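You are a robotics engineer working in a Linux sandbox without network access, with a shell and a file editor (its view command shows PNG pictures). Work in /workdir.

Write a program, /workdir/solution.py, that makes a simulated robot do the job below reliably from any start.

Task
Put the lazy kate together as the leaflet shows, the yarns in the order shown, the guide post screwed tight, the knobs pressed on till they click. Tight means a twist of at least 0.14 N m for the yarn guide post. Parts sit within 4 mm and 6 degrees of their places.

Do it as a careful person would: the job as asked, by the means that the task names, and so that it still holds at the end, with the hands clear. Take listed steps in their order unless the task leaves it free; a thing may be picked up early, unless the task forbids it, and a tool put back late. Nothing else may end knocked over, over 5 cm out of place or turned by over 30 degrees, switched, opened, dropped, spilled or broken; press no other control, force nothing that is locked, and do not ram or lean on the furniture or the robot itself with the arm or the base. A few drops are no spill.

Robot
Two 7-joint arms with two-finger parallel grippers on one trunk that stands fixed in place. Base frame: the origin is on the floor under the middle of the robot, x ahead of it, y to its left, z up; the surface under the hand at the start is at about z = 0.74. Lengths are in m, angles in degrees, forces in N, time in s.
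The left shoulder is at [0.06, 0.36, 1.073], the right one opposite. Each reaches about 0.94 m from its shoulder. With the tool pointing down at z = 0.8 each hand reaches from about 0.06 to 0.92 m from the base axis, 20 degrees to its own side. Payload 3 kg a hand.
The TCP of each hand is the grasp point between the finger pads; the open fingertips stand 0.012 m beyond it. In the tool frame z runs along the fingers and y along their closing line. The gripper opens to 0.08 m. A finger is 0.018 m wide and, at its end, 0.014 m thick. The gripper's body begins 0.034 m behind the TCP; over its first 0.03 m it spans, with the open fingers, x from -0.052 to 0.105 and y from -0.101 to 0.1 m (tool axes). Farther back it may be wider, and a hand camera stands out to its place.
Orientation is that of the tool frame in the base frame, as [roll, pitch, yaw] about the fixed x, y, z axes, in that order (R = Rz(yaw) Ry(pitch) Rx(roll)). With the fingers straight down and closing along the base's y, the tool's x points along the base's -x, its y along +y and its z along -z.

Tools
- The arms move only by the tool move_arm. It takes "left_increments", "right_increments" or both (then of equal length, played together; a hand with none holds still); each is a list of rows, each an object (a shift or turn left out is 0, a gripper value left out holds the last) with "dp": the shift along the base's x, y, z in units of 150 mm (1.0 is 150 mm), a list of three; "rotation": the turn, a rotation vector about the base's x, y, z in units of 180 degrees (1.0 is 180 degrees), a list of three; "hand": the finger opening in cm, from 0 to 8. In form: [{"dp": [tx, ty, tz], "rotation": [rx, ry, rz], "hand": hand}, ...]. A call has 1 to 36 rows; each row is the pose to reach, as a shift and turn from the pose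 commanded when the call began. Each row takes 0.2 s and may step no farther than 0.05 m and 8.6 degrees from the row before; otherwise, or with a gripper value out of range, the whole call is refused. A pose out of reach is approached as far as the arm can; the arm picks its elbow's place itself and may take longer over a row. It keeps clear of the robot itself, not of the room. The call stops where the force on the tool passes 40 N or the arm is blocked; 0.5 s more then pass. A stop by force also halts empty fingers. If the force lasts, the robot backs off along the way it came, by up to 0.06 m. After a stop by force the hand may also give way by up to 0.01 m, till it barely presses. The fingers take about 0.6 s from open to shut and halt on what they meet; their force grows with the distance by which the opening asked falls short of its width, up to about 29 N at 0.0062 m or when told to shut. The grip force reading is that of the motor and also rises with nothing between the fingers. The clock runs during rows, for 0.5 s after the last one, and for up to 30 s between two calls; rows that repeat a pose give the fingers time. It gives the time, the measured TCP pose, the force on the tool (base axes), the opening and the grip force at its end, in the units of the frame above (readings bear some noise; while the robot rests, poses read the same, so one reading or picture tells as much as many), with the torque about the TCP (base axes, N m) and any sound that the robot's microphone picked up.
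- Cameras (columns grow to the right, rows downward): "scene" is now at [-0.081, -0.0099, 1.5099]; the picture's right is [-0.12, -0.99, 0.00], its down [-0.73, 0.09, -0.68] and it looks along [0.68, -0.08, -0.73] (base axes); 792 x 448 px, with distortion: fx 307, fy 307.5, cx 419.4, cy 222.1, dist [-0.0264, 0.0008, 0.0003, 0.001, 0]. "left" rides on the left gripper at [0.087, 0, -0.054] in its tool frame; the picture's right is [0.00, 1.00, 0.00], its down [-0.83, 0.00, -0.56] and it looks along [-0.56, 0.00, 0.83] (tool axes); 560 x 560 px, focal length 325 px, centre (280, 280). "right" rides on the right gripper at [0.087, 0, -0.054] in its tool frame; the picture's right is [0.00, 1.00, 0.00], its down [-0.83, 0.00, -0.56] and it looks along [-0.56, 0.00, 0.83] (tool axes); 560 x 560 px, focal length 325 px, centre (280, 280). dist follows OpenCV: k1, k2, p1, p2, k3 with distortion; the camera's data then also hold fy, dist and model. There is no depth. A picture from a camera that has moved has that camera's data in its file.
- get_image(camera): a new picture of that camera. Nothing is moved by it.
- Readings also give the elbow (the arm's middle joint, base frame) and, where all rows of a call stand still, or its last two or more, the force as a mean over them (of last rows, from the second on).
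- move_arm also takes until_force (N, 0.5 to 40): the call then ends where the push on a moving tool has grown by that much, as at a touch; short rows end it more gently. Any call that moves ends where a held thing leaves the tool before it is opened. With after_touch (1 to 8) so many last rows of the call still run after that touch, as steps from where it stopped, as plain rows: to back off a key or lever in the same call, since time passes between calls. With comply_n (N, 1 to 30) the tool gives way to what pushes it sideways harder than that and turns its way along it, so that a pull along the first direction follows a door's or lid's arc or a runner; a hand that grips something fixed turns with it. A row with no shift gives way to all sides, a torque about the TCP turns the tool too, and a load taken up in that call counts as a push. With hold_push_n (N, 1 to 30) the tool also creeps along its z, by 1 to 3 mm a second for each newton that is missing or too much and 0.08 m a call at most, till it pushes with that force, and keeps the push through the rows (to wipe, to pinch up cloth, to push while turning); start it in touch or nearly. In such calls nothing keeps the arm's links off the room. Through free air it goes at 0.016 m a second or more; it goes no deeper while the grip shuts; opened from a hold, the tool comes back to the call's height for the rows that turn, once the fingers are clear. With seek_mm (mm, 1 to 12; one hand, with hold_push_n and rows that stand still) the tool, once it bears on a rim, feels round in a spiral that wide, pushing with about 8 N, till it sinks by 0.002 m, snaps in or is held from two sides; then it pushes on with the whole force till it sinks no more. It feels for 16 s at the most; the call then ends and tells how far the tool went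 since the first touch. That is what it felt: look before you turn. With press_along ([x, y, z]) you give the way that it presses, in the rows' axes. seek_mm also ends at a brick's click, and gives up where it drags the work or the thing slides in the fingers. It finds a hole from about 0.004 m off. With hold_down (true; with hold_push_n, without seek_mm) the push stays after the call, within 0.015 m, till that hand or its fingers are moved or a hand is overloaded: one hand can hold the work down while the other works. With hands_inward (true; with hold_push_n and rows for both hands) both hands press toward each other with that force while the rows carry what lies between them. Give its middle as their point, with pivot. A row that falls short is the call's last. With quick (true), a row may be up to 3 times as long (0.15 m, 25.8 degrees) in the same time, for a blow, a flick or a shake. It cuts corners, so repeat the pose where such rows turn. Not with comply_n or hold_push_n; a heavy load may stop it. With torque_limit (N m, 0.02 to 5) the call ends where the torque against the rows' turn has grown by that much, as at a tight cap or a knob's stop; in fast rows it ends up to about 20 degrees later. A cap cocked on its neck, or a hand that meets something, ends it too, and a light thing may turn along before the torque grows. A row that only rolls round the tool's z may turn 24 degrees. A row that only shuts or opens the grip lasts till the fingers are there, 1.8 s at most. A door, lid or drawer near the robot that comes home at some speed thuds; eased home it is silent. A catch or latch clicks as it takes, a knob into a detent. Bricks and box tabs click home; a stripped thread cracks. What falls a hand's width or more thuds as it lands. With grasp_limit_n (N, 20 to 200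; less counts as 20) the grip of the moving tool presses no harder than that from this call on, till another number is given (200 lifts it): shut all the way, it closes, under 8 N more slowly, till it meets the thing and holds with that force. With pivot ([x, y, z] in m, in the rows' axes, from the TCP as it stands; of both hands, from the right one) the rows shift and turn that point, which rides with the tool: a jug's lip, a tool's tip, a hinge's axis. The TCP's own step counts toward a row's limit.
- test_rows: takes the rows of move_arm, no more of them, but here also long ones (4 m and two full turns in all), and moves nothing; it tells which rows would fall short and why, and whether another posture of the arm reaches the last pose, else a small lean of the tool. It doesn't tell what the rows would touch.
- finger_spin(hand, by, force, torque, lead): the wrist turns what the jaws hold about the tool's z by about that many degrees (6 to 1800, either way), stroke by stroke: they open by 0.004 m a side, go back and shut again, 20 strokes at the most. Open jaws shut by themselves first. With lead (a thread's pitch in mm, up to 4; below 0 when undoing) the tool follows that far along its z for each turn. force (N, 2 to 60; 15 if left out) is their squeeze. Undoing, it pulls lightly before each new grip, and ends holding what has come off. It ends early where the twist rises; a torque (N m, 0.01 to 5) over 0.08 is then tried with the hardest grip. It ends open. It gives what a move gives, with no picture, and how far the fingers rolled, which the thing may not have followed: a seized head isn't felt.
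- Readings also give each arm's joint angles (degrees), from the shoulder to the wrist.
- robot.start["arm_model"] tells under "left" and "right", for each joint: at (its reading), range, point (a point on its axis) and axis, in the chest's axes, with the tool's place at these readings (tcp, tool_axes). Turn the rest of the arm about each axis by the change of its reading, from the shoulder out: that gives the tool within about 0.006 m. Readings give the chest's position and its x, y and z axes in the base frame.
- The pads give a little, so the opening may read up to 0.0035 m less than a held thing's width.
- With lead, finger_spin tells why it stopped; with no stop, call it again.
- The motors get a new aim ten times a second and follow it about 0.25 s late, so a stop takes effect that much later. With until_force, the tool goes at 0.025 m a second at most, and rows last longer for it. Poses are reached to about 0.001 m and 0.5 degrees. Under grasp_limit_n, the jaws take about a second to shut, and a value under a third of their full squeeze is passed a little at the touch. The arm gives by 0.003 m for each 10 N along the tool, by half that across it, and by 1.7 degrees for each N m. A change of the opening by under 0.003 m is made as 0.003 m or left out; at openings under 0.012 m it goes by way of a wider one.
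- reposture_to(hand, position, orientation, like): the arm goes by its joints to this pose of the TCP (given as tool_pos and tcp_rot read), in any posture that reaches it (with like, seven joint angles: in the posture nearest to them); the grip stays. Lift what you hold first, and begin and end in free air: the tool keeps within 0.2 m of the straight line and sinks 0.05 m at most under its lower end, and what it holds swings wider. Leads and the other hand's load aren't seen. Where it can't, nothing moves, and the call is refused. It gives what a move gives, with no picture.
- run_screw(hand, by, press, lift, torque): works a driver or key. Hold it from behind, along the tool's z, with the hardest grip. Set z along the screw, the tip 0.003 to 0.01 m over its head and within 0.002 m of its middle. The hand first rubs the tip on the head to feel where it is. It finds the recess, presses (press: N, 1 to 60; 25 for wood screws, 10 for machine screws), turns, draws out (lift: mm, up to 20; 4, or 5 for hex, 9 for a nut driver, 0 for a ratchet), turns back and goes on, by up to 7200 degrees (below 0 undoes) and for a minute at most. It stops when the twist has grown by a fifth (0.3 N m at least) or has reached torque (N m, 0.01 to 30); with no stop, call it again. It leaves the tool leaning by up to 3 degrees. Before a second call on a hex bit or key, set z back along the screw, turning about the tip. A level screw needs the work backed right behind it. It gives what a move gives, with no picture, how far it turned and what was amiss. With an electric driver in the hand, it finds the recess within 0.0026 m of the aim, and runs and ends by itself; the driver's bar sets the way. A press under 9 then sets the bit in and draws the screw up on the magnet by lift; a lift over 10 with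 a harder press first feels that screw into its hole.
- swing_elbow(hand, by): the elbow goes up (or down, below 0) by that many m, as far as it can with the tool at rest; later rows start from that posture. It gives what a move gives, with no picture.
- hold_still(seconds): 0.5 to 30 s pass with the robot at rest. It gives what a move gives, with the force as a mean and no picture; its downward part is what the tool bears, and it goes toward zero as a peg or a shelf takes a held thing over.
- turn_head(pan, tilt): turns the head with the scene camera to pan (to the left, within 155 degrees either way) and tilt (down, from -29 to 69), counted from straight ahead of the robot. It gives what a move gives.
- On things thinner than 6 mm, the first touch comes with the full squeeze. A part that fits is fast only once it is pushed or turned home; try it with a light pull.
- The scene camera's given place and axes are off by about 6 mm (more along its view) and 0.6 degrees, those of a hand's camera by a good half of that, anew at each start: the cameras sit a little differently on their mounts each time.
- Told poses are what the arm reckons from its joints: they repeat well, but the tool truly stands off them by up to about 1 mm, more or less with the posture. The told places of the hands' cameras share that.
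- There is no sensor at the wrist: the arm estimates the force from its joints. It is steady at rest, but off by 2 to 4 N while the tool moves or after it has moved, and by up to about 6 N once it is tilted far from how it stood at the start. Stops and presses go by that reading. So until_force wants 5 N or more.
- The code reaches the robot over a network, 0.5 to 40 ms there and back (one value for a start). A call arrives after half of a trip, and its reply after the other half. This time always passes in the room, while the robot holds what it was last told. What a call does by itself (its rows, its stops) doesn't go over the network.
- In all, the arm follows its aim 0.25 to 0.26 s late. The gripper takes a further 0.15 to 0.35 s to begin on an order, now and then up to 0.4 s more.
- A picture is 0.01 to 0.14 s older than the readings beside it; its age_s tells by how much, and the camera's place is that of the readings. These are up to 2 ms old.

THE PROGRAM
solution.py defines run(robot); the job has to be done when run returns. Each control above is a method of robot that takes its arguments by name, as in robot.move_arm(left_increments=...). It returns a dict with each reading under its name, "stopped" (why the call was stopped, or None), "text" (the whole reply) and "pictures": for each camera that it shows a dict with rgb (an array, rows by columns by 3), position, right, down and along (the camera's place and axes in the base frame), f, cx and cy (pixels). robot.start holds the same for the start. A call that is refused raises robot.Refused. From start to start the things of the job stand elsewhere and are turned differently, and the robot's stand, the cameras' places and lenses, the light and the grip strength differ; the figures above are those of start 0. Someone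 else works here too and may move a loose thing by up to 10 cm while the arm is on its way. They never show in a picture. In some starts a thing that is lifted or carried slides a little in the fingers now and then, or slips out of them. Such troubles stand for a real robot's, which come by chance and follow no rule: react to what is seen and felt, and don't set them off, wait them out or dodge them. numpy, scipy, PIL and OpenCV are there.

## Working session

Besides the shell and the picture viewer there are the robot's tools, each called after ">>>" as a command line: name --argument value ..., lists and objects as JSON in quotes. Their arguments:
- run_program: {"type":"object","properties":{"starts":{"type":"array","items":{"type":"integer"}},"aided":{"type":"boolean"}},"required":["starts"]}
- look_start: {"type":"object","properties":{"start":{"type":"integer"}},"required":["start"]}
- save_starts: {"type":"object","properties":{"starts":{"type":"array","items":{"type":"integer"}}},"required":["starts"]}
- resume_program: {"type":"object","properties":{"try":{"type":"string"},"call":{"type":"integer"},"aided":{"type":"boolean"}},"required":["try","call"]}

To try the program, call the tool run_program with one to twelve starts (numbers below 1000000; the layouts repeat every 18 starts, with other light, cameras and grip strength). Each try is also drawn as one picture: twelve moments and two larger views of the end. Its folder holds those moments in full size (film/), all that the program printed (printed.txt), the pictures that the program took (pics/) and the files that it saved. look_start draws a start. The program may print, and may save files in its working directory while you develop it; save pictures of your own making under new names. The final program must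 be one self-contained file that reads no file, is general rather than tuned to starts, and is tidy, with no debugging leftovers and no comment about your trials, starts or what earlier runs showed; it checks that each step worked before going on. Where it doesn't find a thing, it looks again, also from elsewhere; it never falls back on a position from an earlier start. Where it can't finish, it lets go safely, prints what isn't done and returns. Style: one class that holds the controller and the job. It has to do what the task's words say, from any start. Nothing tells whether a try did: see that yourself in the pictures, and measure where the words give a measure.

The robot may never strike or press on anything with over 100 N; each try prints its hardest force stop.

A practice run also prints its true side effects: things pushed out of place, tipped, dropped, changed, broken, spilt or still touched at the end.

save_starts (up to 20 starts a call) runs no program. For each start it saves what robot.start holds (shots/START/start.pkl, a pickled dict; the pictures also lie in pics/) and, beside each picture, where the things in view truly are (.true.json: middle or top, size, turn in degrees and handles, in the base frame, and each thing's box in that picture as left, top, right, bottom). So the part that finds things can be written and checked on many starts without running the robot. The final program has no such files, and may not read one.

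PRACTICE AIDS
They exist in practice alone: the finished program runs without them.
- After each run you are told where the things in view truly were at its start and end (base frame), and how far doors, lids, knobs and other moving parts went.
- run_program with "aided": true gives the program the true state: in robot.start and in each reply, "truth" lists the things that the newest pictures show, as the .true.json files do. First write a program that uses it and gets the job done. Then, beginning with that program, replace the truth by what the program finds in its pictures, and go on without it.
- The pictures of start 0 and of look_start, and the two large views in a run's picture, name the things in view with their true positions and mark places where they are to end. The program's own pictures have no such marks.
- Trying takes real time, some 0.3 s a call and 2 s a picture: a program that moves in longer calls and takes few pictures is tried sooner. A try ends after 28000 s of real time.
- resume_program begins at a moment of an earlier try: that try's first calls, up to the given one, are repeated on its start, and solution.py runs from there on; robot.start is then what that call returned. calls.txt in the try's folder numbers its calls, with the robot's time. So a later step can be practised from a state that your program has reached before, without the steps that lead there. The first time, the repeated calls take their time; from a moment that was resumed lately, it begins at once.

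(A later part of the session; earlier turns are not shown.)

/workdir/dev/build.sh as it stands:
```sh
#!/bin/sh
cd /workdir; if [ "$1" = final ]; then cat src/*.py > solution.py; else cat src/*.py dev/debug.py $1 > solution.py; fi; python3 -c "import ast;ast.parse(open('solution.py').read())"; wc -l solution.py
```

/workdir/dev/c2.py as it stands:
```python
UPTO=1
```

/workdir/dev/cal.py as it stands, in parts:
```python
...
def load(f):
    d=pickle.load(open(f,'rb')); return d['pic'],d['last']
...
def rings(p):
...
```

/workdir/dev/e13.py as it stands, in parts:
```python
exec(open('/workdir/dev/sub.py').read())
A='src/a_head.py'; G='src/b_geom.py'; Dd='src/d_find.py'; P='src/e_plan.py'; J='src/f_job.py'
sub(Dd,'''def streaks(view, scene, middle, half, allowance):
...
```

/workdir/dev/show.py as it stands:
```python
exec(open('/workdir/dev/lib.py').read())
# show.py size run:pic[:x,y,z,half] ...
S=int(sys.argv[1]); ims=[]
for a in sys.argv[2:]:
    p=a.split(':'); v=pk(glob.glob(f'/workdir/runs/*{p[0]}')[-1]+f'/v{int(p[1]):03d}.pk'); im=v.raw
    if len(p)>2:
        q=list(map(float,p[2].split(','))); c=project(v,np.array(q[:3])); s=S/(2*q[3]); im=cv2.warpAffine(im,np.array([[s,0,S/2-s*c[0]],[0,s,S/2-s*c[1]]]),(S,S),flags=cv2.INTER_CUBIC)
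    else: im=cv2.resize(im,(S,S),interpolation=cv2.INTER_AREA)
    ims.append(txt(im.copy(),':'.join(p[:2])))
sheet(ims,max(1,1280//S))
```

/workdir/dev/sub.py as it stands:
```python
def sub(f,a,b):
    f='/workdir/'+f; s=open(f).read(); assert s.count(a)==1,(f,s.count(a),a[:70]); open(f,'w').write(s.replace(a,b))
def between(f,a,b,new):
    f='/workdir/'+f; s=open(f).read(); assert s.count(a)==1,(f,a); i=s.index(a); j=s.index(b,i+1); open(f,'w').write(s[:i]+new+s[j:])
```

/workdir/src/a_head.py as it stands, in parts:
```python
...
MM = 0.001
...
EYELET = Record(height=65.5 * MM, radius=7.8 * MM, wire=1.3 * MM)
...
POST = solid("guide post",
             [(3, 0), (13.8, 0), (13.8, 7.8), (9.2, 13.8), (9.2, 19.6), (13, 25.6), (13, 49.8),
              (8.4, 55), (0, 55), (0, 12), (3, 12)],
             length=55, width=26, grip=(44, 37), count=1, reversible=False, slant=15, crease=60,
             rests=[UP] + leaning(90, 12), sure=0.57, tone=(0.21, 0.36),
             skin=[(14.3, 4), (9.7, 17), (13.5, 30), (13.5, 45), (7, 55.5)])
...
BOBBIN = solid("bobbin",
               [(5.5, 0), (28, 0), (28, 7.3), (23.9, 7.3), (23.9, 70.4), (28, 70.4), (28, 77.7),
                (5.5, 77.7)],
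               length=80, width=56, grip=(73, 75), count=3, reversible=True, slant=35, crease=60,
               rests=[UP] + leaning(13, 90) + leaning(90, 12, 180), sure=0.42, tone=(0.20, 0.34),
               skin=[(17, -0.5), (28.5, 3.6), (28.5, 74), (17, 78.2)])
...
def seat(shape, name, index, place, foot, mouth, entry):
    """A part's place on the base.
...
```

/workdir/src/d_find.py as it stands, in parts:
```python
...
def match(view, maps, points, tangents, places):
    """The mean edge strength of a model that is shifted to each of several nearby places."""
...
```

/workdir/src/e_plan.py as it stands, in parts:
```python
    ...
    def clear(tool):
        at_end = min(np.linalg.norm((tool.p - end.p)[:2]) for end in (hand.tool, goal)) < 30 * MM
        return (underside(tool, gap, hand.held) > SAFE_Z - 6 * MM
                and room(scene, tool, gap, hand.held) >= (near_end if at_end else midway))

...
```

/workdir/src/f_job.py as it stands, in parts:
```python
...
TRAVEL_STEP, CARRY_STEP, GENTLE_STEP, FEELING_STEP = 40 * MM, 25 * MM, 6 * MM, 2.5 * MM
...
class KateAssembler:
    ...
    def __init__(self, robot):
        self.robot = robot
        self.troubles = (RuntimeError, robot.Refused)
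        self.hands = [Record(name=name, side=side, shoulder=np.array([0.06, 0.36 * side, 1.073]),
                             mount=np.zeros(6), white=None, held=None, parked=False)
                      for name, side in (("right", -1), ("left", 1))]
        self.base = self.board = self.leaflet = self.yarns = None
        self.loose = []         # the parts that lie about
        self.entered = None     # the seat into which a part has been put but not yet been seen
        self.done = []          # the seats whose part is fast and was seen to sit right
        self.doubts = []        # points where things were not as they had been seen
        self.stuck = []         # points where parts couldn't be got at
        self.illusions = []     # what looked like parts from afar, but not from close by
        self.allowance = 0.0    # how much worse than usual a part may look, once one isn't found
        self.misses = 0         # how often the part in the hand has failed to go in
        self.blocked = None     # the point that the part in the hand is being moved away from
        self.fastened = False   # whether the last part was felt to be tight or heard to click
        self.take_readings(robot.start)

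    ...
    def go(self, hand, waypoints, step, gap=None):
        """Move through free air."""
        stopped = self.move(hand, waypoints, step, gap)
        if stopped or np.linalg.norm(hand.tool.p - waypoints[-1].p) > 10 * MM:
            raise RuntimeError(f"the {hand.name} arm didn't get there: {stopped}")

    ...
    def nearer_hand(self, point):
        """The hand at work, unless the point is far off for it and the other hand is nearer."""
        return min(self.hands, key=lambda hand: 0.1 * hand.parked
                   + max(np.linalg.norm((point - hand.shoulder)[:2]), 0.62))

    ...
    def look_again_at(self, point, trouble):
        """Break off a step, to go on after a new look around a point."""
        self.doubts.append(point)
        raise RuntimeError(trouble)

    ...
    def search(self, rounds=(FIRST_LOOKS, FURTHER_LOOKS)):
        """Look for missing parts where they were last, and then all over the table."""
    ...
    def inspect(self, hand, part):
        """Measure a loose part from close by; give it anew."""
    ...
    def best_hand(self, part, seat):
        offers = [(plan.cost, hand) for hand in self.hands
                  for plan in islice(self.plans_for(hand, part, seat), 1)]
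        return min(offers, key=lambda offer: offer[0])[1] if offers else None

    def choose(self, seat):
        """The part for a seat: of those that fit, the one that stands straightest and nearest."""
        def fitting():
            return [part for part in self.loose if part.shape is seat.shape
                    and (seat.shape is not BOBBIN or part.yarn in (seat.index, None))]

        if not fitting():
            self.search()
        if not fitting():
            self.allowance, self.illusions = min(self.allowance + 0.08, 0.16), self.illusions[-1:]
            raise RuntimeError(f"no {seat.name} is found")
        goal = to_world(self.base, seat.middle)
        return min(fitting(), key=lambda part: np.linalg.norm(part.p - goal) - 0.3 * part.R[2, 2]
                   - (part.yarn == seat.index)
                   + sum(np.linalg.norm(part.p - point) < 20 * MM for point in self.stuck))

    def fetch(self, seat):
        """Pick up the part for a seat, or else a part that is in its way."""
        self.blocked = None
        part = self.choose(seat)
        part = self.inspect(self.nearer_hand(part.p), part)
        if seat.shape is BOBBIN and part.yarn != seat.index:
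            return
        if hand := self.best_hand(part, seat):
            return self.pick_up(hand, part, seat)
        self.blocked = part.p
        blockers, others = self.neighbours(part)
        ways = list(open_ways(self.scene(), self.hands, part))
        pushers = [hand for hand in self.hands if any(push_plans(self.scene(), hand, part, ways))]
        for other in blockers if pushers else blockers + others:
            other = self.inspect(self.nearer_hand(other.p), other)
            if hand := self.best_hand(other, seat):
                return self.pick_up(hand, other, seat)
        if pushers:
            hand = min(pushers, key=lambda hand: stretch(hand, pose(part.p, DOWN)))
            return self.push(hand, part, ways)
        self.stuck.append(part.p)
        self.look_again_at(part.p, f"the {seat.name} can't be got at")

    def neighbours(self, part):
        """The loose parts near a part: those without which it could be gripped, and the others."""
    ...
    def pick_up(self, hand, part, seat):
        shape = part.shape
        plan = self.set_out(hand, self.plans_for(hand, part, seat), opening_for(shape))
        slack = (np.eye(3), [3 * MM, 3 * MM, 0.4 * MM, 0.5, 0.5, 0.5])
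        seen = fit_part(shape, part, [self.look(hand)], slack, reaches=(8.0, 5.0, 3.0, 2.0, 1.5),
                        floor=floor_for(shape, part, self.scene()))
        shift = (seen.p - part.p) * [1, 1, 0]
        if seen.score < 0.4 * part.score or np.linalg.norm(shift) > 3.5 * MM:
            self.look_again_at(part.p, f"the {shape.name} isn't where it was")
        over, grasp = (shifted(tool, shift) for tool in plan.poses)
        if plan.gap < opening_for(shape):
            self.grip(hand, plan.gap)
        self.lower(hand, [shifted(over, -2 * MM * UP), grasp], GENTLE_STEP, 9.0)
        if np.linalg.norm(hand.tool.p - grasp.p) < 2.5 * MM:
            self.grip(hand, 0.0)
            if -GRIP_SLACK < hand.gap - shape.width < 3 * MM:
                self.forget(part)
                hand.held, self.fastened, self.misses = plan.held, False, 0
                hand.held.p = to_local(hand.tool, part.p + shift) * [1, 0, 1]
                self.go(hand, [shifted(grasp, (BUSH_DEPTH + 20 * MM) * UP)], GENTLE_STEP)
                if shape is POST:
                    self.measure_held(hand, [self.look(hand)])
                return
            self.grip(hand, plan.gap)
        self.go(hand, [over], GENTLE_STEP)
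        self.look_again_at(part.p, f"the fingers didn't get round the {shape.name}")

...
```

```bash
cd /workdir && grep -v "^ *$" runs/024_start17/printed.txt | sed -n '/pushed clear/,$p' | sed 's/yNone //; s/, /,/g; s/the force on the tool //' | cut -c1-200 | head -32; python3 dev/show.py 400 024_start17:39 024_start17:40 024_start17:41
```

```text
Setback: the guide post had to be pushed clear
[355|35]   TRUTH moved cork brake pad [0.462,0.081,0.752] T 0 yaw -102.0
[355|35]   TRUTH moved yarn guide post [0.496,0.079,0.761] T 91 yaw -4.0
[355|36]   spot guide post [0.4963,0.0689,0.7607] ax[0.09,1.0,0.02] s0.66/0.83 err[1.2,-0.1,-0.1] T91
[361|36]   lower: left [0.7,-0.4,0.4] F [0.6,1.3,-0.7] att [30.0,4.0,0.0] right el27
[367|37]   lower: left [-0.5,0.7,-0.2] F [0.9,0.4,-0.7] att [135.0,4.0,0.0] right el38
[367|38]   refit 2 guide post [0.4958,0.0688,0.7612] ax[0.11,0.99,-0.0] s0.56/0.73 err[0.9,-0.3,0.1] T91 lead 0.37
[372|38]   elbow right 38->10 [0.25,-0.23,1.31] [29.6,30.2,16.8,112.8,-19.7,39.9,-75.1] None
[385|38]   lower: left [-0.0,0.2,0.4] F [0.5,-0.4,0.5] att [-96.0,-18.0,0.0] left el1
[388|39]    ! ['stopped in row 8 (left hand): changed by as much as was asked; the commanded pose now li'] [0.4978,0.0827,0.7713] F [-0.3,0.0,0.6] gap 0.04
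[390|39]    ! ['stopped in row 2 (left hand): changed by as much as was asked; the commanded pose now li'] [0.497,0.0817,0.7712] F [-0.9,-1.6,0.9] gap 0.04
[390|39]   lower: left [-0.7,-0.4,7.2] F [-0.9,-1.6,0.9] att [-96.0,-18.0,0.0] left el3
Setback: the fingers didn't get round the guide post
[400|40]   lower: left [-0.3,-0.3,-0.0] F [-1.6,-1.2,0.9] att [-34.0,4.0,0.0] left el2
[406|41]   lower: left [0.0,0.7,-0.2] F [-0.6,-1.5,-0.2] att [-139.0,4.0,-0.0] left el4
[406|42]   refit 2 guide post [0.4964,0.0695,0.7614] ax[0.11,0.99,-0.0] s0.67/0.69 err[1.5,0.5,0.4] T91 lead 0.51
[415|42]   lower: left [0.5,-0.2,0.1] F [-1.0,0.0,1.1] att [-96.0,-25.0,0.0] left el8
[418|43]    ! ['stopped in row 10 (left hand): changed by as much as was asked; the commanded pose now l'] [0.4974,0.0827,0.7714] F [1.7,-0.4,0.2] gap 0.04
[420|43]    ! ['stopped in row 3 (left hand): changed by as much as was asked; the commanded pose now li'] [0.4981,0.083,0.7715] F [0.8,-0.3,0.6] gap 0.04
[420|43]   lower: left [0.5,-0.5,7.4] F [0.8,-0.3,0.6] att [-96.0,-25.0,-0.0] left el10
Setback: the fingers didn't get round the guide post
[430|44]   lower: left [0.3,-0.5,0.3] F [-0.9,-0.6,-1.4] att [-34.0,4.0,-0.0] left el3
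[436|45]   lower: left [0.2,-0.2,-0.5] F [-0.1,-0.5,0.0] att [-139.0,4.0,0.0] left el9
[436|46]   refit 2 guide post [0.4964,0.0694,0.7615] ax[0.11,0.99,-0.0] s0.64/0.71 err[1.5,0.3,0.5] T91 lead 0.38
[446|46]   lower: left [0.2,-0.3,-0.5] F [0.0,1.2,0.9] att [-96.0,-25.0,-0.0] left el15
[449|47]    ! ['stopped in row 10 (left hand): changed by as much as was asked; the commanded pose now l'] [0.4976,0.084,0.772] F [0.5,-1.1,0.7] gap 0.04
[451|47]    ! ['stopped in row 2 (left hand): changed by as much as was asked; the commanded pose now li'] [0.4978,0.0841,0.7719] F [-0.2,-0.5,0.4] gap 0.04
[451|47]   lower: left [0.3,0.5,7.7] F [-0.2,-0.5,0.4] att [-97.0,-25.0,0.0] left el17
Setback: the fingers didn't get round the guide post
[461|48]   lower: left [0.1,0.3,-0.2] F [-2.1,-2.7,0.6] att [-34.0,4.0,-0.0] left el8
[467|49]   lower: left [-0.1,-0.1,0.4] F [-0.3,0.4,1.1] att [-139.0,4.0,0.0] left el14
[467|50]   refit 2 guide post [0.4964,0.0697,0.7615] ax[0.11,0.99,-0.0] s0.67/0.70 err[1.6,0.6,0.5] T91 lead 0.39
```

View /workdir/dev/o.png

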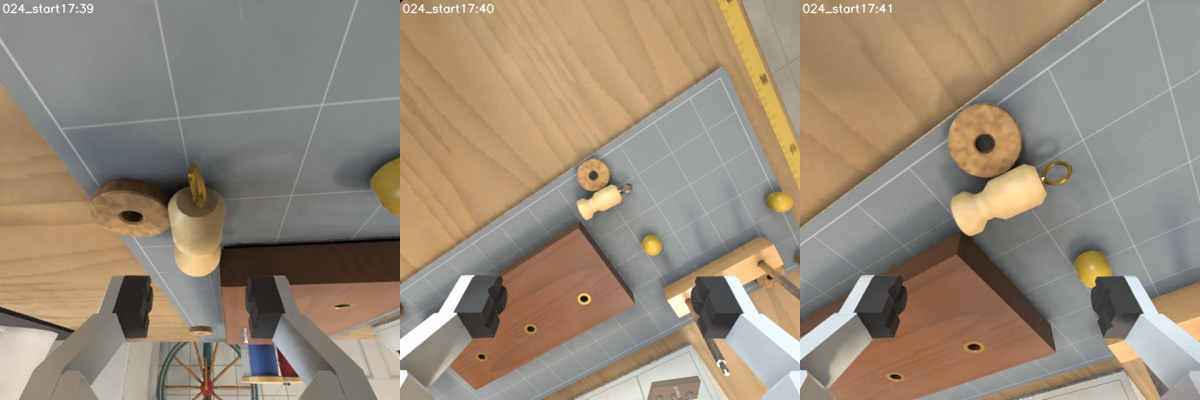

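```bash
cd /workdir && python3 - <<'E'
exec(open('dev/sub.py').read())
sub('src/b_geom.py','''    if shape is POST:
        rings += [(r * MM, EYELET''','''    rings += [(inner, h) for r, h in (rings[0], rings[-1])
              for inner in np.arange(r - 10 * MM, 4 * MM, -10 * MM)]
    if shape is POST:
        rings += [(r * MM, EYELET''')
sub('src/f_job.py','''        self.stuck = []         # points where parts couldn't be got at
''','''        self.stuck = []         # the points where a part couldn't be taken, once for each try
''')
sub('src/f_job.py','''                   - (part.yarn == seat.index)
                   + sum(np.linalg.norm(part.p - point) < 20 * MM for point in self.stuck))
''','''                   - (part.yarn == seat.index) + self.tries_at(part))

    def tries_at(self, part):
        return sum(np.linalg.norm(part.p - point) < 20 * MM for point in self.stuck)
''')
between('src/f_job.py','''    def fetch(self, seat):''','''        blockers, others = self.neighbours(part)''','''    def fetch(self, seat):
        """Pick up the part for a seat; make room round it if there is no grasp, or two have failed."""
        self.blocked = None
        part = self.choose(seat)
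        part = self.inspect(self.nearer_hand(part.p), part)
        if seat.shape is BOBBIN and part.yarn != seat.index:
            return
        if self.tries_at(part) % 3 < 2 and (hand := self.best_hand(part, seat)):
            self.pick_up(hand, part, seat)
        else:
            self.make_room(part, seat)

    def make_room(self, part, seat):
        """Pick up a part that is in another's way, or else push that one clear."""
        self.stuck.append(part.p)
        self.blocked = part.p
''')
sub('src/f_job.py','''        self.stuck.append(part.p)
        self.look_again_at(part.p, f"the {seat.name} can't be got at")''','''        self.look_again_at(part.p, f"the {seat.name} can't be got at")''')
sub('src/f_job.py','''        self.go(hand, [over], GENTLE_STEP)
        self.look_again_at(part.p, f"the fingers''','''        self.stuck.append(part.p)
        self.go(hand, [over], GENTLE_STEP)
        self.look_again_at(part.p, f"the fingers''')
E
sed -n '/    def choose/,/    def pick_up/p' src/f_job.py; dev/build.sh dev/c2.py; awk '$2>349 && $2<357' runs/024_start17/calls.txt | paste -sd' '
```

```text
    def choose(self, seat):
        """The part for a seat: of those that fit, the one that stands straightest and nearest."""
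        def fitting():
            return [part for part in self.loose if part.shape is seat.shape
                    and (seat.shape is not BOBBIN or part.yarn in (seat.index, None))]

        if not fitting():
            self.search()
        if not fitting():
            self.allowance, self.illusions = min(self.allowance + 0.08, 0.16), self.illusions[-1:]
            raise RuntimeError(f"no {seat.name} is found")
        goal = to_world(self.base, seat.middle)
        return min(fitting(), key=lambda part: np.linalg.norm(part.p - goal) - 0.3 * part.R[2, 2]
                   - (part.yarn == seat.index) + self.tries_at(part))

    def tries_at(self, part):
        return sum(np.linalg.norm(part.p - point) < 20 * MM for point in self.stuck)

    def fetch(self, seat):
        """Pick up the part for a seat; make room round it if there is no grasp, or two have failed."""
        self.blocked = None
        part = self.choose(seat)
        part = self.inspect(self.nearer_hand(part.p), part)
        if seat.shape is BOBBIN and part.yarn != seat.index:
            return
        if self.tries_at(part) % 3 < 2 and (hand := self.best_hand(part, seat)):
            self.pick_up(hand, part, seat)
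        else:
            self.make_room(part, seat)

    def make_room(self, part, seat):
        """Pick up a part that is in another's way, or else push that one clear."""
        self.stuck.append(part.p)
        self.blocked = part.p
        blockers, others = self.neighbours(part)
        ways = list(open_ways(self.scene(), self.hands, part))
        pushers = [hand for hand in self.hands if any(push_plans(self.scene(), hand, part, ways))]
        for other in blockers if pushers else blockers + others:
            other = self.inspect(self.nearer_hand(other.p), other)
            if hand := self.best_hand(other, seat):
                return self.pick_up(hand, other, seat)
        if pushers:
            hand = min(pushers, key=lambda hand: stretch(hand, pose(part.p, DOWN)))
            return self.push(hand, part, ways)
        self.look_again_at(part.p, f"the {seat.name} can't be got at")

    def neighbours(self, part):
        """The loose parts near a part: those without which it could be gripped, and the others."""
        blockers, others = [], []
        for other in sorted(self.loose, key=lambda other: np.linalg.norm(other.p - part.p))[1:]:
            if other.shape is not SPINDLE and np.linalg.norm(other.p - part.p) < 0.17:
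                freed = can_be_gripped(without(self.scene(), other), self.hands, part)
                (blockers if freed else others).append(other)
        return blockers, others

    def push(self, hand, part, ways):
        """Push a part out of a tight place."""
        _, start, end = self.set_out(hand, push_plans(self.scene(), hand, part, ways), 0.0).poses
        self.lower(hand, [start], GENTLE_STEP, 9.0)
        if hand.tool.p[2] < start.p[2] + 3 * MM:
            self.move(hand, [end], GENTLE_STEP, until_force=9.0)
            self.move(hand, [shifted(hand.tool, 4 * MM * unit(start.p - end.p))], GENTLE_STEP)
        self.forget(part)
        self.look_again_at(part.p + (hand.tool.p - start.p) / 2,
                           f"the {part.shape.name} had to be pushed clear")

    def pick_up(self, hand, part, seat):
2179 solution.py
246 350.1 s move_arm 247 351.1 s move_arm 248 352.8 s move_arm 249 352.8 s test_rows 250 355.4 s move_arm 251 355.4 s get_image
```

```bash
cd /workdir && python3 - <<'E'
exec(open('dev/sub.py').read())
sub('src/f_job.py','self.tries_at(part) % 3 < 2','self.tries_at(part) < 2')
sub('src/f_job.py','''        self.stuck.append(part.p)
        self.blocked = part.p
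''','''        self.stuck = [point for point in self.stuck if np.linalg.norm(part.p - point) > 20 * MM]
        self.blocked = part.p
''')
sub('src/f_job.py','''        self.look_again_at(part.p, f"the {seat.name} can't be got at")''','''        self.stuck.append(part.p)
        self.look_again_at(part.p, f"the {seat.name} can't be got at")''')
E
dev/build.sh dev/c2.py
```

```text
2180 solution.py
```

>>> resume_program --try "024_start17" --call 250 --aided true

```text
start 17: the program ran to its end; ended at 721 s after 187 calls; force stops 0; side effects: none; picture: runs/025_start17/film.png
truly, at the start (base frame, m): steel spindle middle [0.685, 0.095, 0.814], turned -90.0 degrees; cork brake pad middle [0.458, -0.131, 0.752], turned -74.0 degrees; red yarn bobbin middle [0.641, -0.463, 0.788], turned -141.0 degrees; steel spindle middle [0.685, 0.15, 0.814], turned -90.0 degrees; cork brake pad middle [0.729, 0.214, 0.752], turned 2.0 degrees; white yarn bobbin middle [0.559, -0.448, 0.788], turned 87.0 degrees; steel spindle middle [0.685, 0.205, 0.814], turned -90.0 degrees; cork brake pad middle [0.467, 0.076, 0.752], turned -109.0 degrees; blue yarn bobbin middle [0.568, -0.335, 0.788], turned 27.0 degrees; end knob middle [0.589, 0.094, 0.759], turned -2.0 degrees; end knob middle [0.734, 0.269, 0.759], turned -82.0 degrees; end knob middle [0.627, 0.266, 0.759], turned 112.0 degrees; yarn guide post middle [0.511, -0.517, 0.761], turned -20.0 degrees; kate base middle [0.575, -0.12, 0.77], turned -90.0 degrees; grey work board middle [0.595, -0.12, 0.757], turned -90.0 degrees; lazy kate leaflet middle [0.884, -0.155, 0.873], turned -91.0 degrees
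truly, at the end (base frame, m): steel spindle middle [0.685, 0.095, 0.814], turned -90.0 degrees; cork brake pad middle [0.46, -0.303, 0.752], turned -92.0 degrees; red yarn bobbin middle [0.641, -0.463, 0.788], turned -141.0 degrees; steel spindle middle [0.685, 0.15, 0.814], turned -90.0 degrees; cork brake pad middle [0.729, 0.214, 0.752], turned 2.0 degrees; white yarn bobbin middle [0.559, -0.448, 0.788], turned 87.0 degrees; steel spindle middle [0.685, 0.205, 0.814], turned -90.0 degrees; cork brake pad middle [0.564, 0.226, 0.752], turned 168.0 degrees; blue yarn bobbin middle [0.568, -0.335, 0.788], turned 27.0 degrees; end knob middle [0.589, 0.094, 0.759], turned -2.0 degrees; end knob middle [0.734, 0.269, 0.759], turned -82.0 degrees; end knob middle [0.627, 0.266, 0.759], turned 112.0 degrees; yarn guide post middle [0.526, -0.12, 0.816], turned -90.0 degrees
                                                                                                                                                                                                                                                                                                                                                                                                                                                                                                                                                                                                                                                                                                                                                                                                                                                                                                                                                                                                                                                                                                                                                                                                                                                                                                                                                                                                                                                                                                                                                                       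                                                                                                                                                                                                                                                                                                                                                                                                                                                                                                                                                                                                                                                                                                                                                                                                                                                                                                              
442:the fingers didn't get round the guide post; 721:The lazy kate is assembled.
clock 721.0 pics 41 real 476
```

```bash
cd /workdir && grep -v "^ *$" runs/025_start17/printed.txt | grep -v "lower:\|  base" | sed 's/yNone //; s/, /,/g; s/the force on the tool //' | cut -c1-150 | sed -n 3,45p
```

```text
[382|8] board [0.5968,-0.1216,0.7482] -0.2
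[386|9] leaflet [0.863,-0.156,0.876] [[0.61,-0.03],[0.01,0.05],[-0.14,-0.31]]
[389|10]   spot bobbin [0.5686,-0.3364,0.7883] ax[-0.0,0.02,1.0] s0.61/0.80 err[0.6,-1.4,0.3] T0
[389|10]   spot bobbin [0.6412,-0.4648,0.7878] ax[-0.01,0.01,1.0] s0.63/0.88 err[0.2,-1.8,-0.2] T0
[389|10]   spot bobbin [0.5593,-0.4483,0.7893] ax[-0.0,0.01,1.0] s0.65/0.82 err[0.3,-0.3,1.3] T0
[389|10]   spot cork pad [0.462,-0.303,0.7563] ax[0.12,0.27,0.95] s0.68/0.96 err[2.0,-0.0,4.3] T0
[389|10]   spot guide post [0.4978,0.0678,0.762] ax[0.12,0.99,0.03] s0.66/0.74 err[3.0,-1.3,1.4] T91
[414|16] cal 6 [0.3,-0.9,4.7,0.7,3.2,3.4] [0.5764,-0.1206,0.7774] rms 0.21
[425|18]   refit 2 guide post [0.4961,0.0693,0.7608] ax[0.11,0.99,-0.0] s0.62/0.67 err[1.3,0.2,-0.2] T91 lead 0.42
[438|19]    ! ['stopped in row 8 (left hand): changed by as much as was asked; the commanded pose now li'] [0.4976,0.0842,0.7719] F [0.6,-0.3,0.2] gap
[440|19]    ! ['stopped in row 3 (left hand): changed by as much as was asked; the commanded pose now li'] [0.4978,0.084,0.7718] F [1.2,0.2,0.0] gap 0
Setback: the fingers didn't get round the guide post
[447|20]   spot knob [0.6276,0.2618,0.7593] ax[0.02,-1.0,0.03] s0.46/0.76 err[0.6,-4.2,0.3] T0
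[447|20]   spot knob [0.5906,0.0924,0.7583] ax[-0.03,0.02,1.0] s0.78/0.76 err[1.6,-1.6,-0.7] T0
[447|20]   spot cork pad [0.4633,0.0805,0.7558] ax[0.05,0.09,0.99] s0.73/0.98 err[1.3,-0.5,3.8] T0
[447|20]   spot spindle [0.6777,0.0938,0.8143] ax[-0.0,-0.01,1.0] s0.37/1.00 err[-7.3,-1.2,0.3] T0
[458|22]   refit 2 guide post [0.4962,0.0696,0.7612] ax[0.11,0.99,-0.0] s0.63/0.71 err[1.4,0.5,0.2] T91 lead 0.48
[470|24]   refit 2 cork pad [0.4635,0.0803,0.7525] ax[-0.0,0.0,1.0] s0.64/0.98 err[1.5,-0.7,0.5] T0 lead 1.64
[487|25] PICKED cork pad left gap 0.0411
[495|26]   held s0.69 [0.1,1.1,9.9] d [-0.1,1.1,0.3] slant 1.3 (was 0.0) roll -0.4 err[0.5,-0.4,-0.8] T1 TRUE[0.4,0.6,9.1] T1
[501|26] SET DOWN cork pad [0.5644,0.2255,0.7525] ax[0.0,0.0,1.0] s0.00/0.00 err[-0.6,-0.5,-28.5] T1
[506|26]   TRUTH moved cork brake pad [0.564,0.226,0.752] T 0 yaw 168.0
[512|28]   refit 2 guide post [0.4963,0.0695,0.761] ax[0.11,0.99,-0.0] s0.69/0.62 err[1.4,0.4,-0.0] T91 lead 0.45
[529|30]   held s0.66 [-12.4,0.8,12.0] d [-1.2,0.8,1.5] slant 62.0 (was 62.0) roll 0.3 err[0.1,-1.6,-0.4] T91 TRUE[-2.3,0.6,6.2] T91
[529|30] PICKED guide post left gap 0.0244
[533|30]   elbow left 42->8 [0.23,0.33,1.35] [-8.1,19.3,37.2,137.4,41.9,22.3,-108.6] None
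[541|31]   held s0.70 [-11.5,1.2,11.2] d [0.9,0.4,-0.8] slant 62.0 (was 62.0) roll 0.4 err[1.0,-0.4,-0.2] T1 TRUE[-2.5,0.2,6.3] T1
[548|31] SET DOWN guide post [0.5267,-0.0876,0.8049] ax[0.0,0.0,1.0] s0.00/0.00 err[0.7,0.4,-29.1] T1
[550|31]   TRUTH moved yarn guide post [0.525,-0.088,0.815] T 0 yaw -101.0
[554|33]   refit 2 guide post [0.5267,-0.0886,0.8052] ax[-0.0,0.0,1.0] s0.61/0.70 err[1.7,-0.5,0.2] T0 lead 1.61
[564|35]   held s0.56 [0.0,-0.2,16.3] d [-0.4,-0.2,0.1] slant 0.3 (was 0.0) roll -0.1 err[1.5,-0.9,-0.9] T0 TRUE[1.7,0.3,5.4] T0
[564|35] PICKED guide post left gap 0.0259
[571|37]   held s0.51 [0.4,-0.7,16.3] d [0.4,-0.5,-0.0] slant 0.1 (was 0.3) roll -0.2 err[1.8,-0.3,0.0] T0 TRUE[2.1,-0.2,6.3] T0
[577|37]    ! ['stopped in row 16 (left hand): changed by as much as was asked; the commanded pose now l'] [0.5283,-0.119,0.8255] F [-0.1,-2.1,0.7] ga
[580|37]    ! ['stopped in row 6 (left hand): changed by as much as was asked; the commanded pose now li'] [0.5286,-0.1194,0.8256] F [-0.3,-1.2,1.2] g
[588|39]   exam ('guide post [0.5279,-0.1203,0.8094] ax[0.0,-0.0,1.0] s0.61/0.70 err[1.9,-0.4,-0.6] T0',[-0.1,-0.2,4.2])
[658|39]    ! ['fingers rolled: 1070.0'] [0.5264,-0.12,0.8229] F [-2.1,-0.4,0.6] gap 0.0411
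[706|39]    ! ['fingers rolled: 389.0','stopped: the twist at the wrist rose to the torque asked for'] [0.5264,-0.1195,0.8227] F [-0.7,-0.4,0.0] gap 0
[708|39]   tightened True
[708|39]   post truth [([0.526,-0.12,0.82],-76.0)]
[713|41]   exam ('guide post [0.5275,-0.1203,0.8052] ax[-0.01,0.0,1.0] s0.61/0.60 err[1.5,-0.3,-0.8] T0',[-0.1,0.3,0.3])
[713|41]   post truth [([0.526,-0.12,0.816],-90.0)]
The guide post is in its place.
```

```bash
cd /workdir && python3 - <<'E'
import glob,re,collections
C=collections.Counter()
for f in glob.glob('runs/01[7-9]*/printed.txt')+glob.glob('runs/02*/printed.txt'):
    L=open(f).read().split('\n')
    for i,l in enumerate(L):
        m=re.match(r'The (\w+) bobbin is in',l)
        if m:
            e=[x for x in L[i-3:i] if 'exam' in x]; C[m[1],re.search(r' y(\w+)',e[-1])[1]]+=1
print(C)
# exam scores and offsets per kind
S=collections.defaultdict(list)
for f in glob.glob('runs/017*/printed.txt')+glob.glob('runs/02[01]*/printed.txt'):
    for l in open(f):
        m=re.search(r"exam \('(\D+) \[.*? s([\d.]+)/([\d.]+).*', \[(.*)\]\)",l)
        if m: S[m[1]].append([float(m[2]),float(m[3])]+list(map(float,m[4].split(','))))
        elif 'exam None' in l: print(f,l.strip())
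import numpy as np
for k,v in S.items(): v=np.array(v); print(k,len(v),'min',v.min(0),'max',v.max(0))
E
awk 'length>100{print FILENAME": "FNR": "length}' src/*.py
```

```text
Counter({('right', '2'): 24, ('middle', '1'): 24, ('left', '0'): 24})
guide post 48 min [ 0.48  0.57 -0.4  -0.7  -0.1 ] max [0.69 0.8  0.5  0.3  5.1 ]
spindle 72 min [ 0.39  1.   -0.6  -0.4  -1.9 ] max [0.59 1.   1.1  0.7  0.2 ]
cork pad 72 min [ 0.45  0.81 -1.2  -1.6  -1.  ] max [0.58 0.98 0.6  1.2  0.4 ]
bobbin 72 min [ 0.45  0.73 -1.   -1.4  -1.3 ] max [0.62 0.91 0.8  1.   0.4 ]
knob 63 min [ 0.54  0.56 -0.6  -1.5  -1.2 ] max [0.81 0.76 1.7  0.7  1.8 ]
src/b_geom.py: 184: 104
src/d_find.py: 99: 106
src/d_find.py: 109: 102
src/d_find.py: 151: 102
src/d_find.py: 167: 101
src/d_find.py: 233: 102
src/d_find.py: 284: 110
src/d_find.py: 355: 103
src/e_plan.py: 237: 103
src/f_job.py: 129: 102
src/f_job.py: 131: 106
src/f_job.py: 146: 101
src/f_job.py: 223: 101
src/f_job.py: 371: 103
src/f_job.py: 507: 102
src/f_job.py: 533: 104
src/f_job.py: 539: 104
src/f_job.py: 565: 103
src/f_job.py: 578: 103
src/f_job.py: 641: 101
```

```bash
cd /workdir && for f in runs/017*/printed.txt runs/020*/printed.txt runs/021*/printed.txt; do echo -n "$(echo $f | cut -d/ -f2 | sed 's/_start/_/'):$(grep 'post truth' $f | tail -1 | sed 's/.*\], \(.*\))\]/\1/')/$(grep -o 'fingers rolled: [0-9]*' $f | cut -d' ' -f3 | paste -sd+ | sed 's/^$/0/' | xargs -I{} python3 -c 'print({})') "; done; echo; python3 - <<'E'
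import json
t=json.load(open('/workdir/start0/pics/000_scene.json')); print(str(t)[:600])
import glob
f=glob.glob('/workdir/shots/0/**/*.true.json',recursive=True); print(f[:2]); d=json.load(open(f[0])); 
d=d.get('things',d) if isinstance(d,dict) else d
print([x for x in d if 'post' in x['name']])
E
```

```text
017_109:-71.0/1392 017_112:92.0/1444 017_113:92.0/1444 017_114:89.0/1444 017_115:87.0/1434 017_116:-90.0/1444 017_117:88.0/1444 017_118:89.0/1444 017_121:88.0/1444 017_122:89.0/1444 017_123:-91.0/1434 017_125:91.0/1444 020_0:94.0/1465 020_1:-89.0/1444 020_11:/0 020_13:88.0/1444 020_15:91.0/1434 020_17:/0 020_3:89.0/1444 020_5:89.0/1444 020_7:-93.0/1434 020_9:91.0/1444 021_11:-72.0/1444 021_115:91.0/1433 021_123:-98.0/1434 021_125:91.0/1444 
{'position': [-0.081, -0.0099, 1.5099], 'right': [-0.1177, -0.9931, 0.0], 'down': [-0.7272, 0.0862, -0.681], 'along': [0.6763, -0.0801, -0.7322], 'f': 307.0, 'cx': 419.4, 'cy': 222.1, 'fy': 307.5, 'dist': [-0.0264, 0.0008, 0.0003, 0.001, 0], 'model': 'radial', 'age_s': 0.036}
['/workdir/shots/0/pics/000_scene.true.json', '/workdir/shots/0/pics/000_right.true.json']
[{'name': 'yarn guide post', 'centre': [0.641, -0.378, 0.761], 'size': [0.028, 0.027, 0.075], 'yaw': 161.0, 'tilt': 91, 'foot_top_z': [0.747, 0.775], 'box': [487, 206, 510, 215]}]
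```

View /workdir/runs/021_start11/film.png

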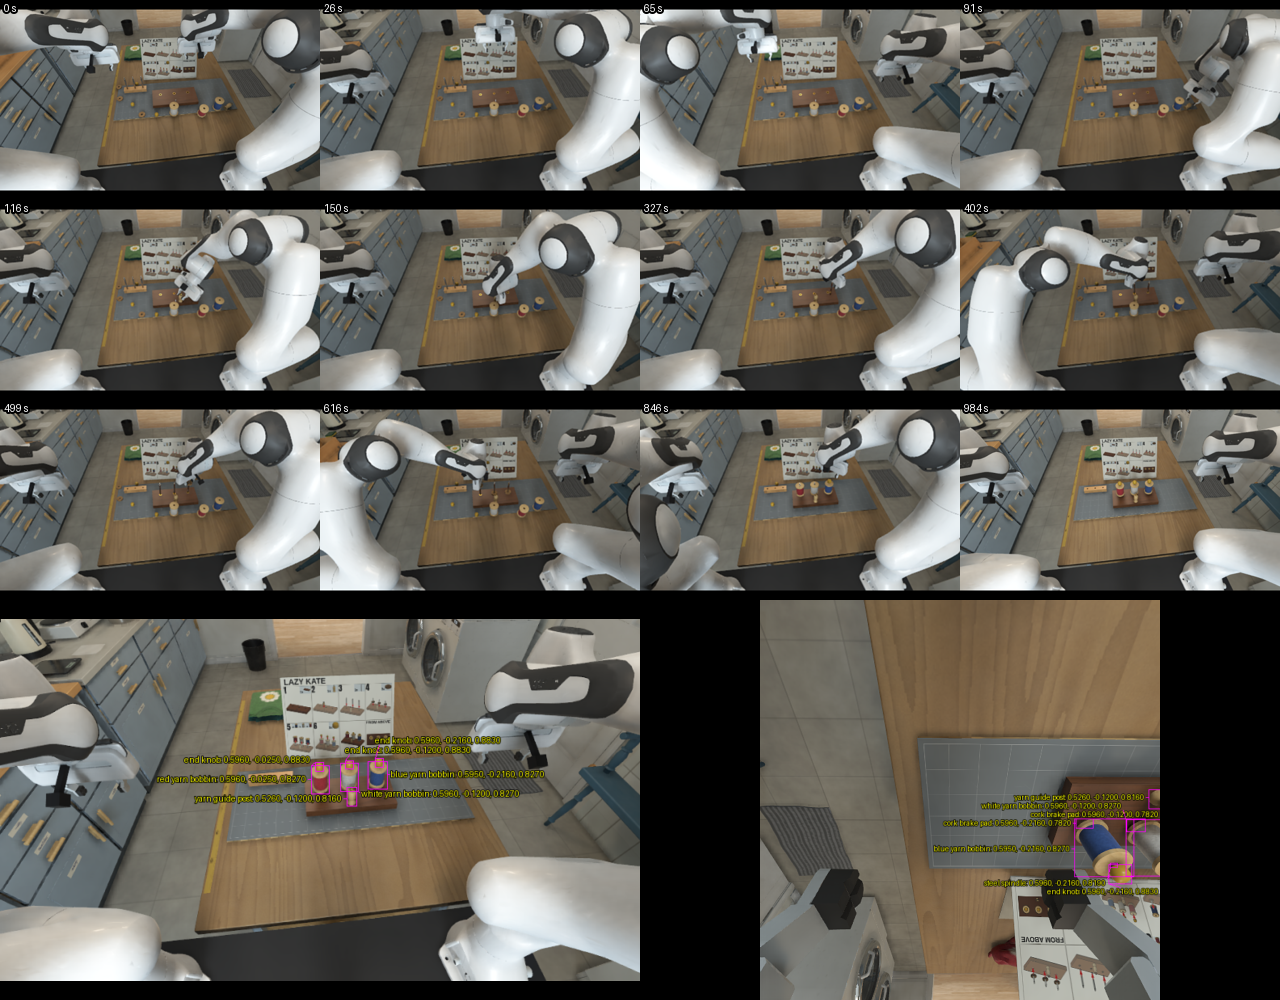

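```bash
cd /workdir && for r in 021_start11 017_start109 021_start123 021_start125; do echo == $r; grep -v "^ *$" runs/$r/printed.txt | sed -n '/SET DOWN guide/,/The guide post is/p' | grep "held\|lower: \|post truth\|TRUTH\|rolled" | grep -v "att \[[-0-9.]*, 4.0" | sed 's/yNone //; s/, /,/g' | cut -c1-135 | tail -11; done
```

```text
== 021_start11
[122|24]   TRUTH moved yarn guide post [0.525,-0.151,0.815] T 0 yaw -150.0
[132|27]   lower: left [0.3,0.3,0.3] F [1.0,-1.3,0.2] att [15.0,0.0,-0.0] right el6
[135|28]   held s0.61 [0.4,0.2,16.3] d [0.1,0.2,-0.6] slant 0.0 (was 0.0) roll -0.3 err[0.0,-0.7,0.2] T1 TRUE[0.2,0.8,6.5] T1
[142|28]   lower: left [-0.3,0.2,0.2] F [0.6,0.5,0.7] att [104.0,-0.0,-0.0] right el2
[143|30]   held s0.58 [-0.1,0.7,16.2] d [-0.5,0.5,-0.1] slant 0.1 (was 0.0) roll -0.3 err[-0.5,-0.8,0.5] T0 TRUE[-0.7,0.1,6.7] T0
[152|30]   lower: left [-0.0,0.3,4.6] F [1.6,-0.3,1.0] att [104.0,0.0,-0.0] right el2
[166|32]   lower: left [-0.4,-0.0,-0.1] F [1.0,-0.6,0.9] att [72.0,0.0,-0.0] right el3
[232|32]    ! ['fingers rolled: 1080.0'] [0.5265,-0.1208,0.824] F [0.6,-1.0,0.0] gap 0.0402
[276|32]    ! ['fingers rolled: 364.0','stopped: the twist at the wrist rose to the torque asked for'] [0.5265,-0.121,0.8235] F [1.4,-0
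[279|32]   post truth [([0.527,-0.12,0.82],-61.0)]
[284|34]   post truth [([0.526,-0.12,0.816],-72.0)]
== 017_start109
[153|34]   lower: left [-0.4,0.8,1.5] F [-4.9,-0.6,3.6] att [75.0,-44.0,-0.0] right el44
[158|34]   TRUTH moved yarn guide post [0.575,-0.053,0.815] T 0 yaw -156.0
[169|37]   lower: left [-0.7,0.2,-0.1] F [-3.9,0.0,1.3] att [15.0,-0.0,0.0] right el7
[172|38]   held s0.63 [-1.3,-0.3,16.9] d [-0.7,-0.3,0.5] slant 0.0 (was 0.0) roll 0.4 err[1.1,-0.3,-0.4] T0 TRUE[-0.3,0.4,6.5] T0
[177|40]   held s0.54 [-0.5,-0.4,17.1] d [0.8,-0.1,0.2] slant -0.5 (was 0.0) roll 0.5 err[0.2,0.6,-1.1] T0 TRUE[-0.1,0.0,6.0] T0
[184|40]   lower: left [-0.3,0.2,4.0] F [-2.3,-0.3,1.3] att [98.0,-1.0,1.0] right el17
[197|42]   lower: left [-0.2,0.5,0.4] F [-2.5,-3.3,2.6] att [78.0,-0.0,-0.0] right el14
[263|42]    ! ['fingers rolled: 1080.0'] [0.5769,-0.0206,0.8232] F [-3.1,-2.2,0.0] gap 0.0403
[298|42]    ! ['fingers rolled: 312.0','stopped: the twist at the wrist rose to the torque asked for'] [0.5774,-0.0206,0.8218] F [-4.8,
[301|42]   post truth [([0.577,-0.02,0.82],-73.0)]
[307|44]   post truth [([0.577,-0.021,0.816],-71.0)]
== 021_start123
[147|29]   TRUTH moved yarn guide post [0.659,-0.02,0.815] T 0 yaw -150.0
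[156|32]   lower: left [0.9,-0.1,0.1] F [0.1,0.9,-2.2] att [15.0,0.0,-0.0] right el2
[159|33]   held s0.59 [0.3,0.9,16.7] d [-0.4,0.9,-0.0] slant -0.0 (was 0.0) roll -0.3 err[0.4,1.5,0.0] T1 TRUE[1.1,-0.5,6.7] T1
[165|33]   lower: left [-0.2,0.1,-0.7] F [-0.6,-1.6,-1.0] att [88.0,0.0,-0.0] right el10
[167|35]   held s0.51 [0.4,0.1,16.0] d [0.1,-0.8,-0.7] slant -0.1 (was -0.0) roll 0.2 err[-0.3,1.6,0.5] T1 TRUE[2.0,-0.3,6.5] T1
[175|35]   lower: left [-0.1,0.1,4.3] F [0.8,-0.2,-0.5] att [88.0,-0.0,0.0] right el11
[189|37]   lower: left [-0.2,-0.4,0.1] F [0.1,-0.2,0.2] att [76.0,-0.0,-0.0] right el10
[256|37]    ! ['fingers rolled: 1070.0'] [0.6262,-0.0204,0.8235] F [-1.2,-0.9,-3.6] gap 0.0403
[303|37]    ! ['fingers rolled: 364.0','stopped: the twist at the wrist rose to the torque asked for'] [0.6259,-0.0207,0.8234] F [-1.2,
[306|37]   post truth [([0.627,-0.021,0.82],-76.0)]
[310|39]   post truth [([0.626,-0.021,0.816],-98.0)]
== 021_start125
[120|24]   TRUTH moved yarn guide post [0.525,-0.153,0.815] T 0 yaw 1.0
[130|27]   lower: left [-0.4,-0.0,-0.1] F [1.4,1.7,0.9] att [0.0,-0.0,-0.0] right el12
[133|28]   held s0.65 [-0.5,-0.8,16.7] d [-0.1,-0.8,0.4] slant 0.0 (was 0.0) roll -0.3 err[0.2,-1.1,-1.4] T1 TRUE[-0.3,0.3,5.4] T1
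[140|28]   lower: left [0.5,-0.4,0.0] F [-0.8,1.4,1.6] att [106.0,0.0,-0.0] right el15
[142|30]   held s0.54 [-0.6,-0.2,16.5] d [-0.1,0.6,-0.3] slant 0.1 (was 0.0) roll -0.4 err[0.6,-0.6,-0.9] T0 TRUE[-1.3,0.1,5.6] T0
[150|30]   lower: left [-0.2,-0.2,4.6] F [0.8,0.3,1.0] att [106.0,-0.0,-1.0] right el20
[163|32]   lower: left [-0.0,-0.1,-0.0] F [-1.6,2.1,0.8] att [72.0,-0.0,0.0] right el17
[229|32]    ! ['fingers rolled: 1080.0'] [0.5258,-0.1205,0.8228] F [0.2,0.9,1.7] gap 0.0408
[276|32]    ! ['fingers rolled: 364.0','stopped: the twist at the wrist rose to the torque asked for'] [0.5258,-0.1204,0.8218] F [0.1,0
[278|32]   post truth [([0.527,-0.12,0.82],106.0)]
[284|34]   post truth [([0.526,-0.12,0.816],91.0)]
```

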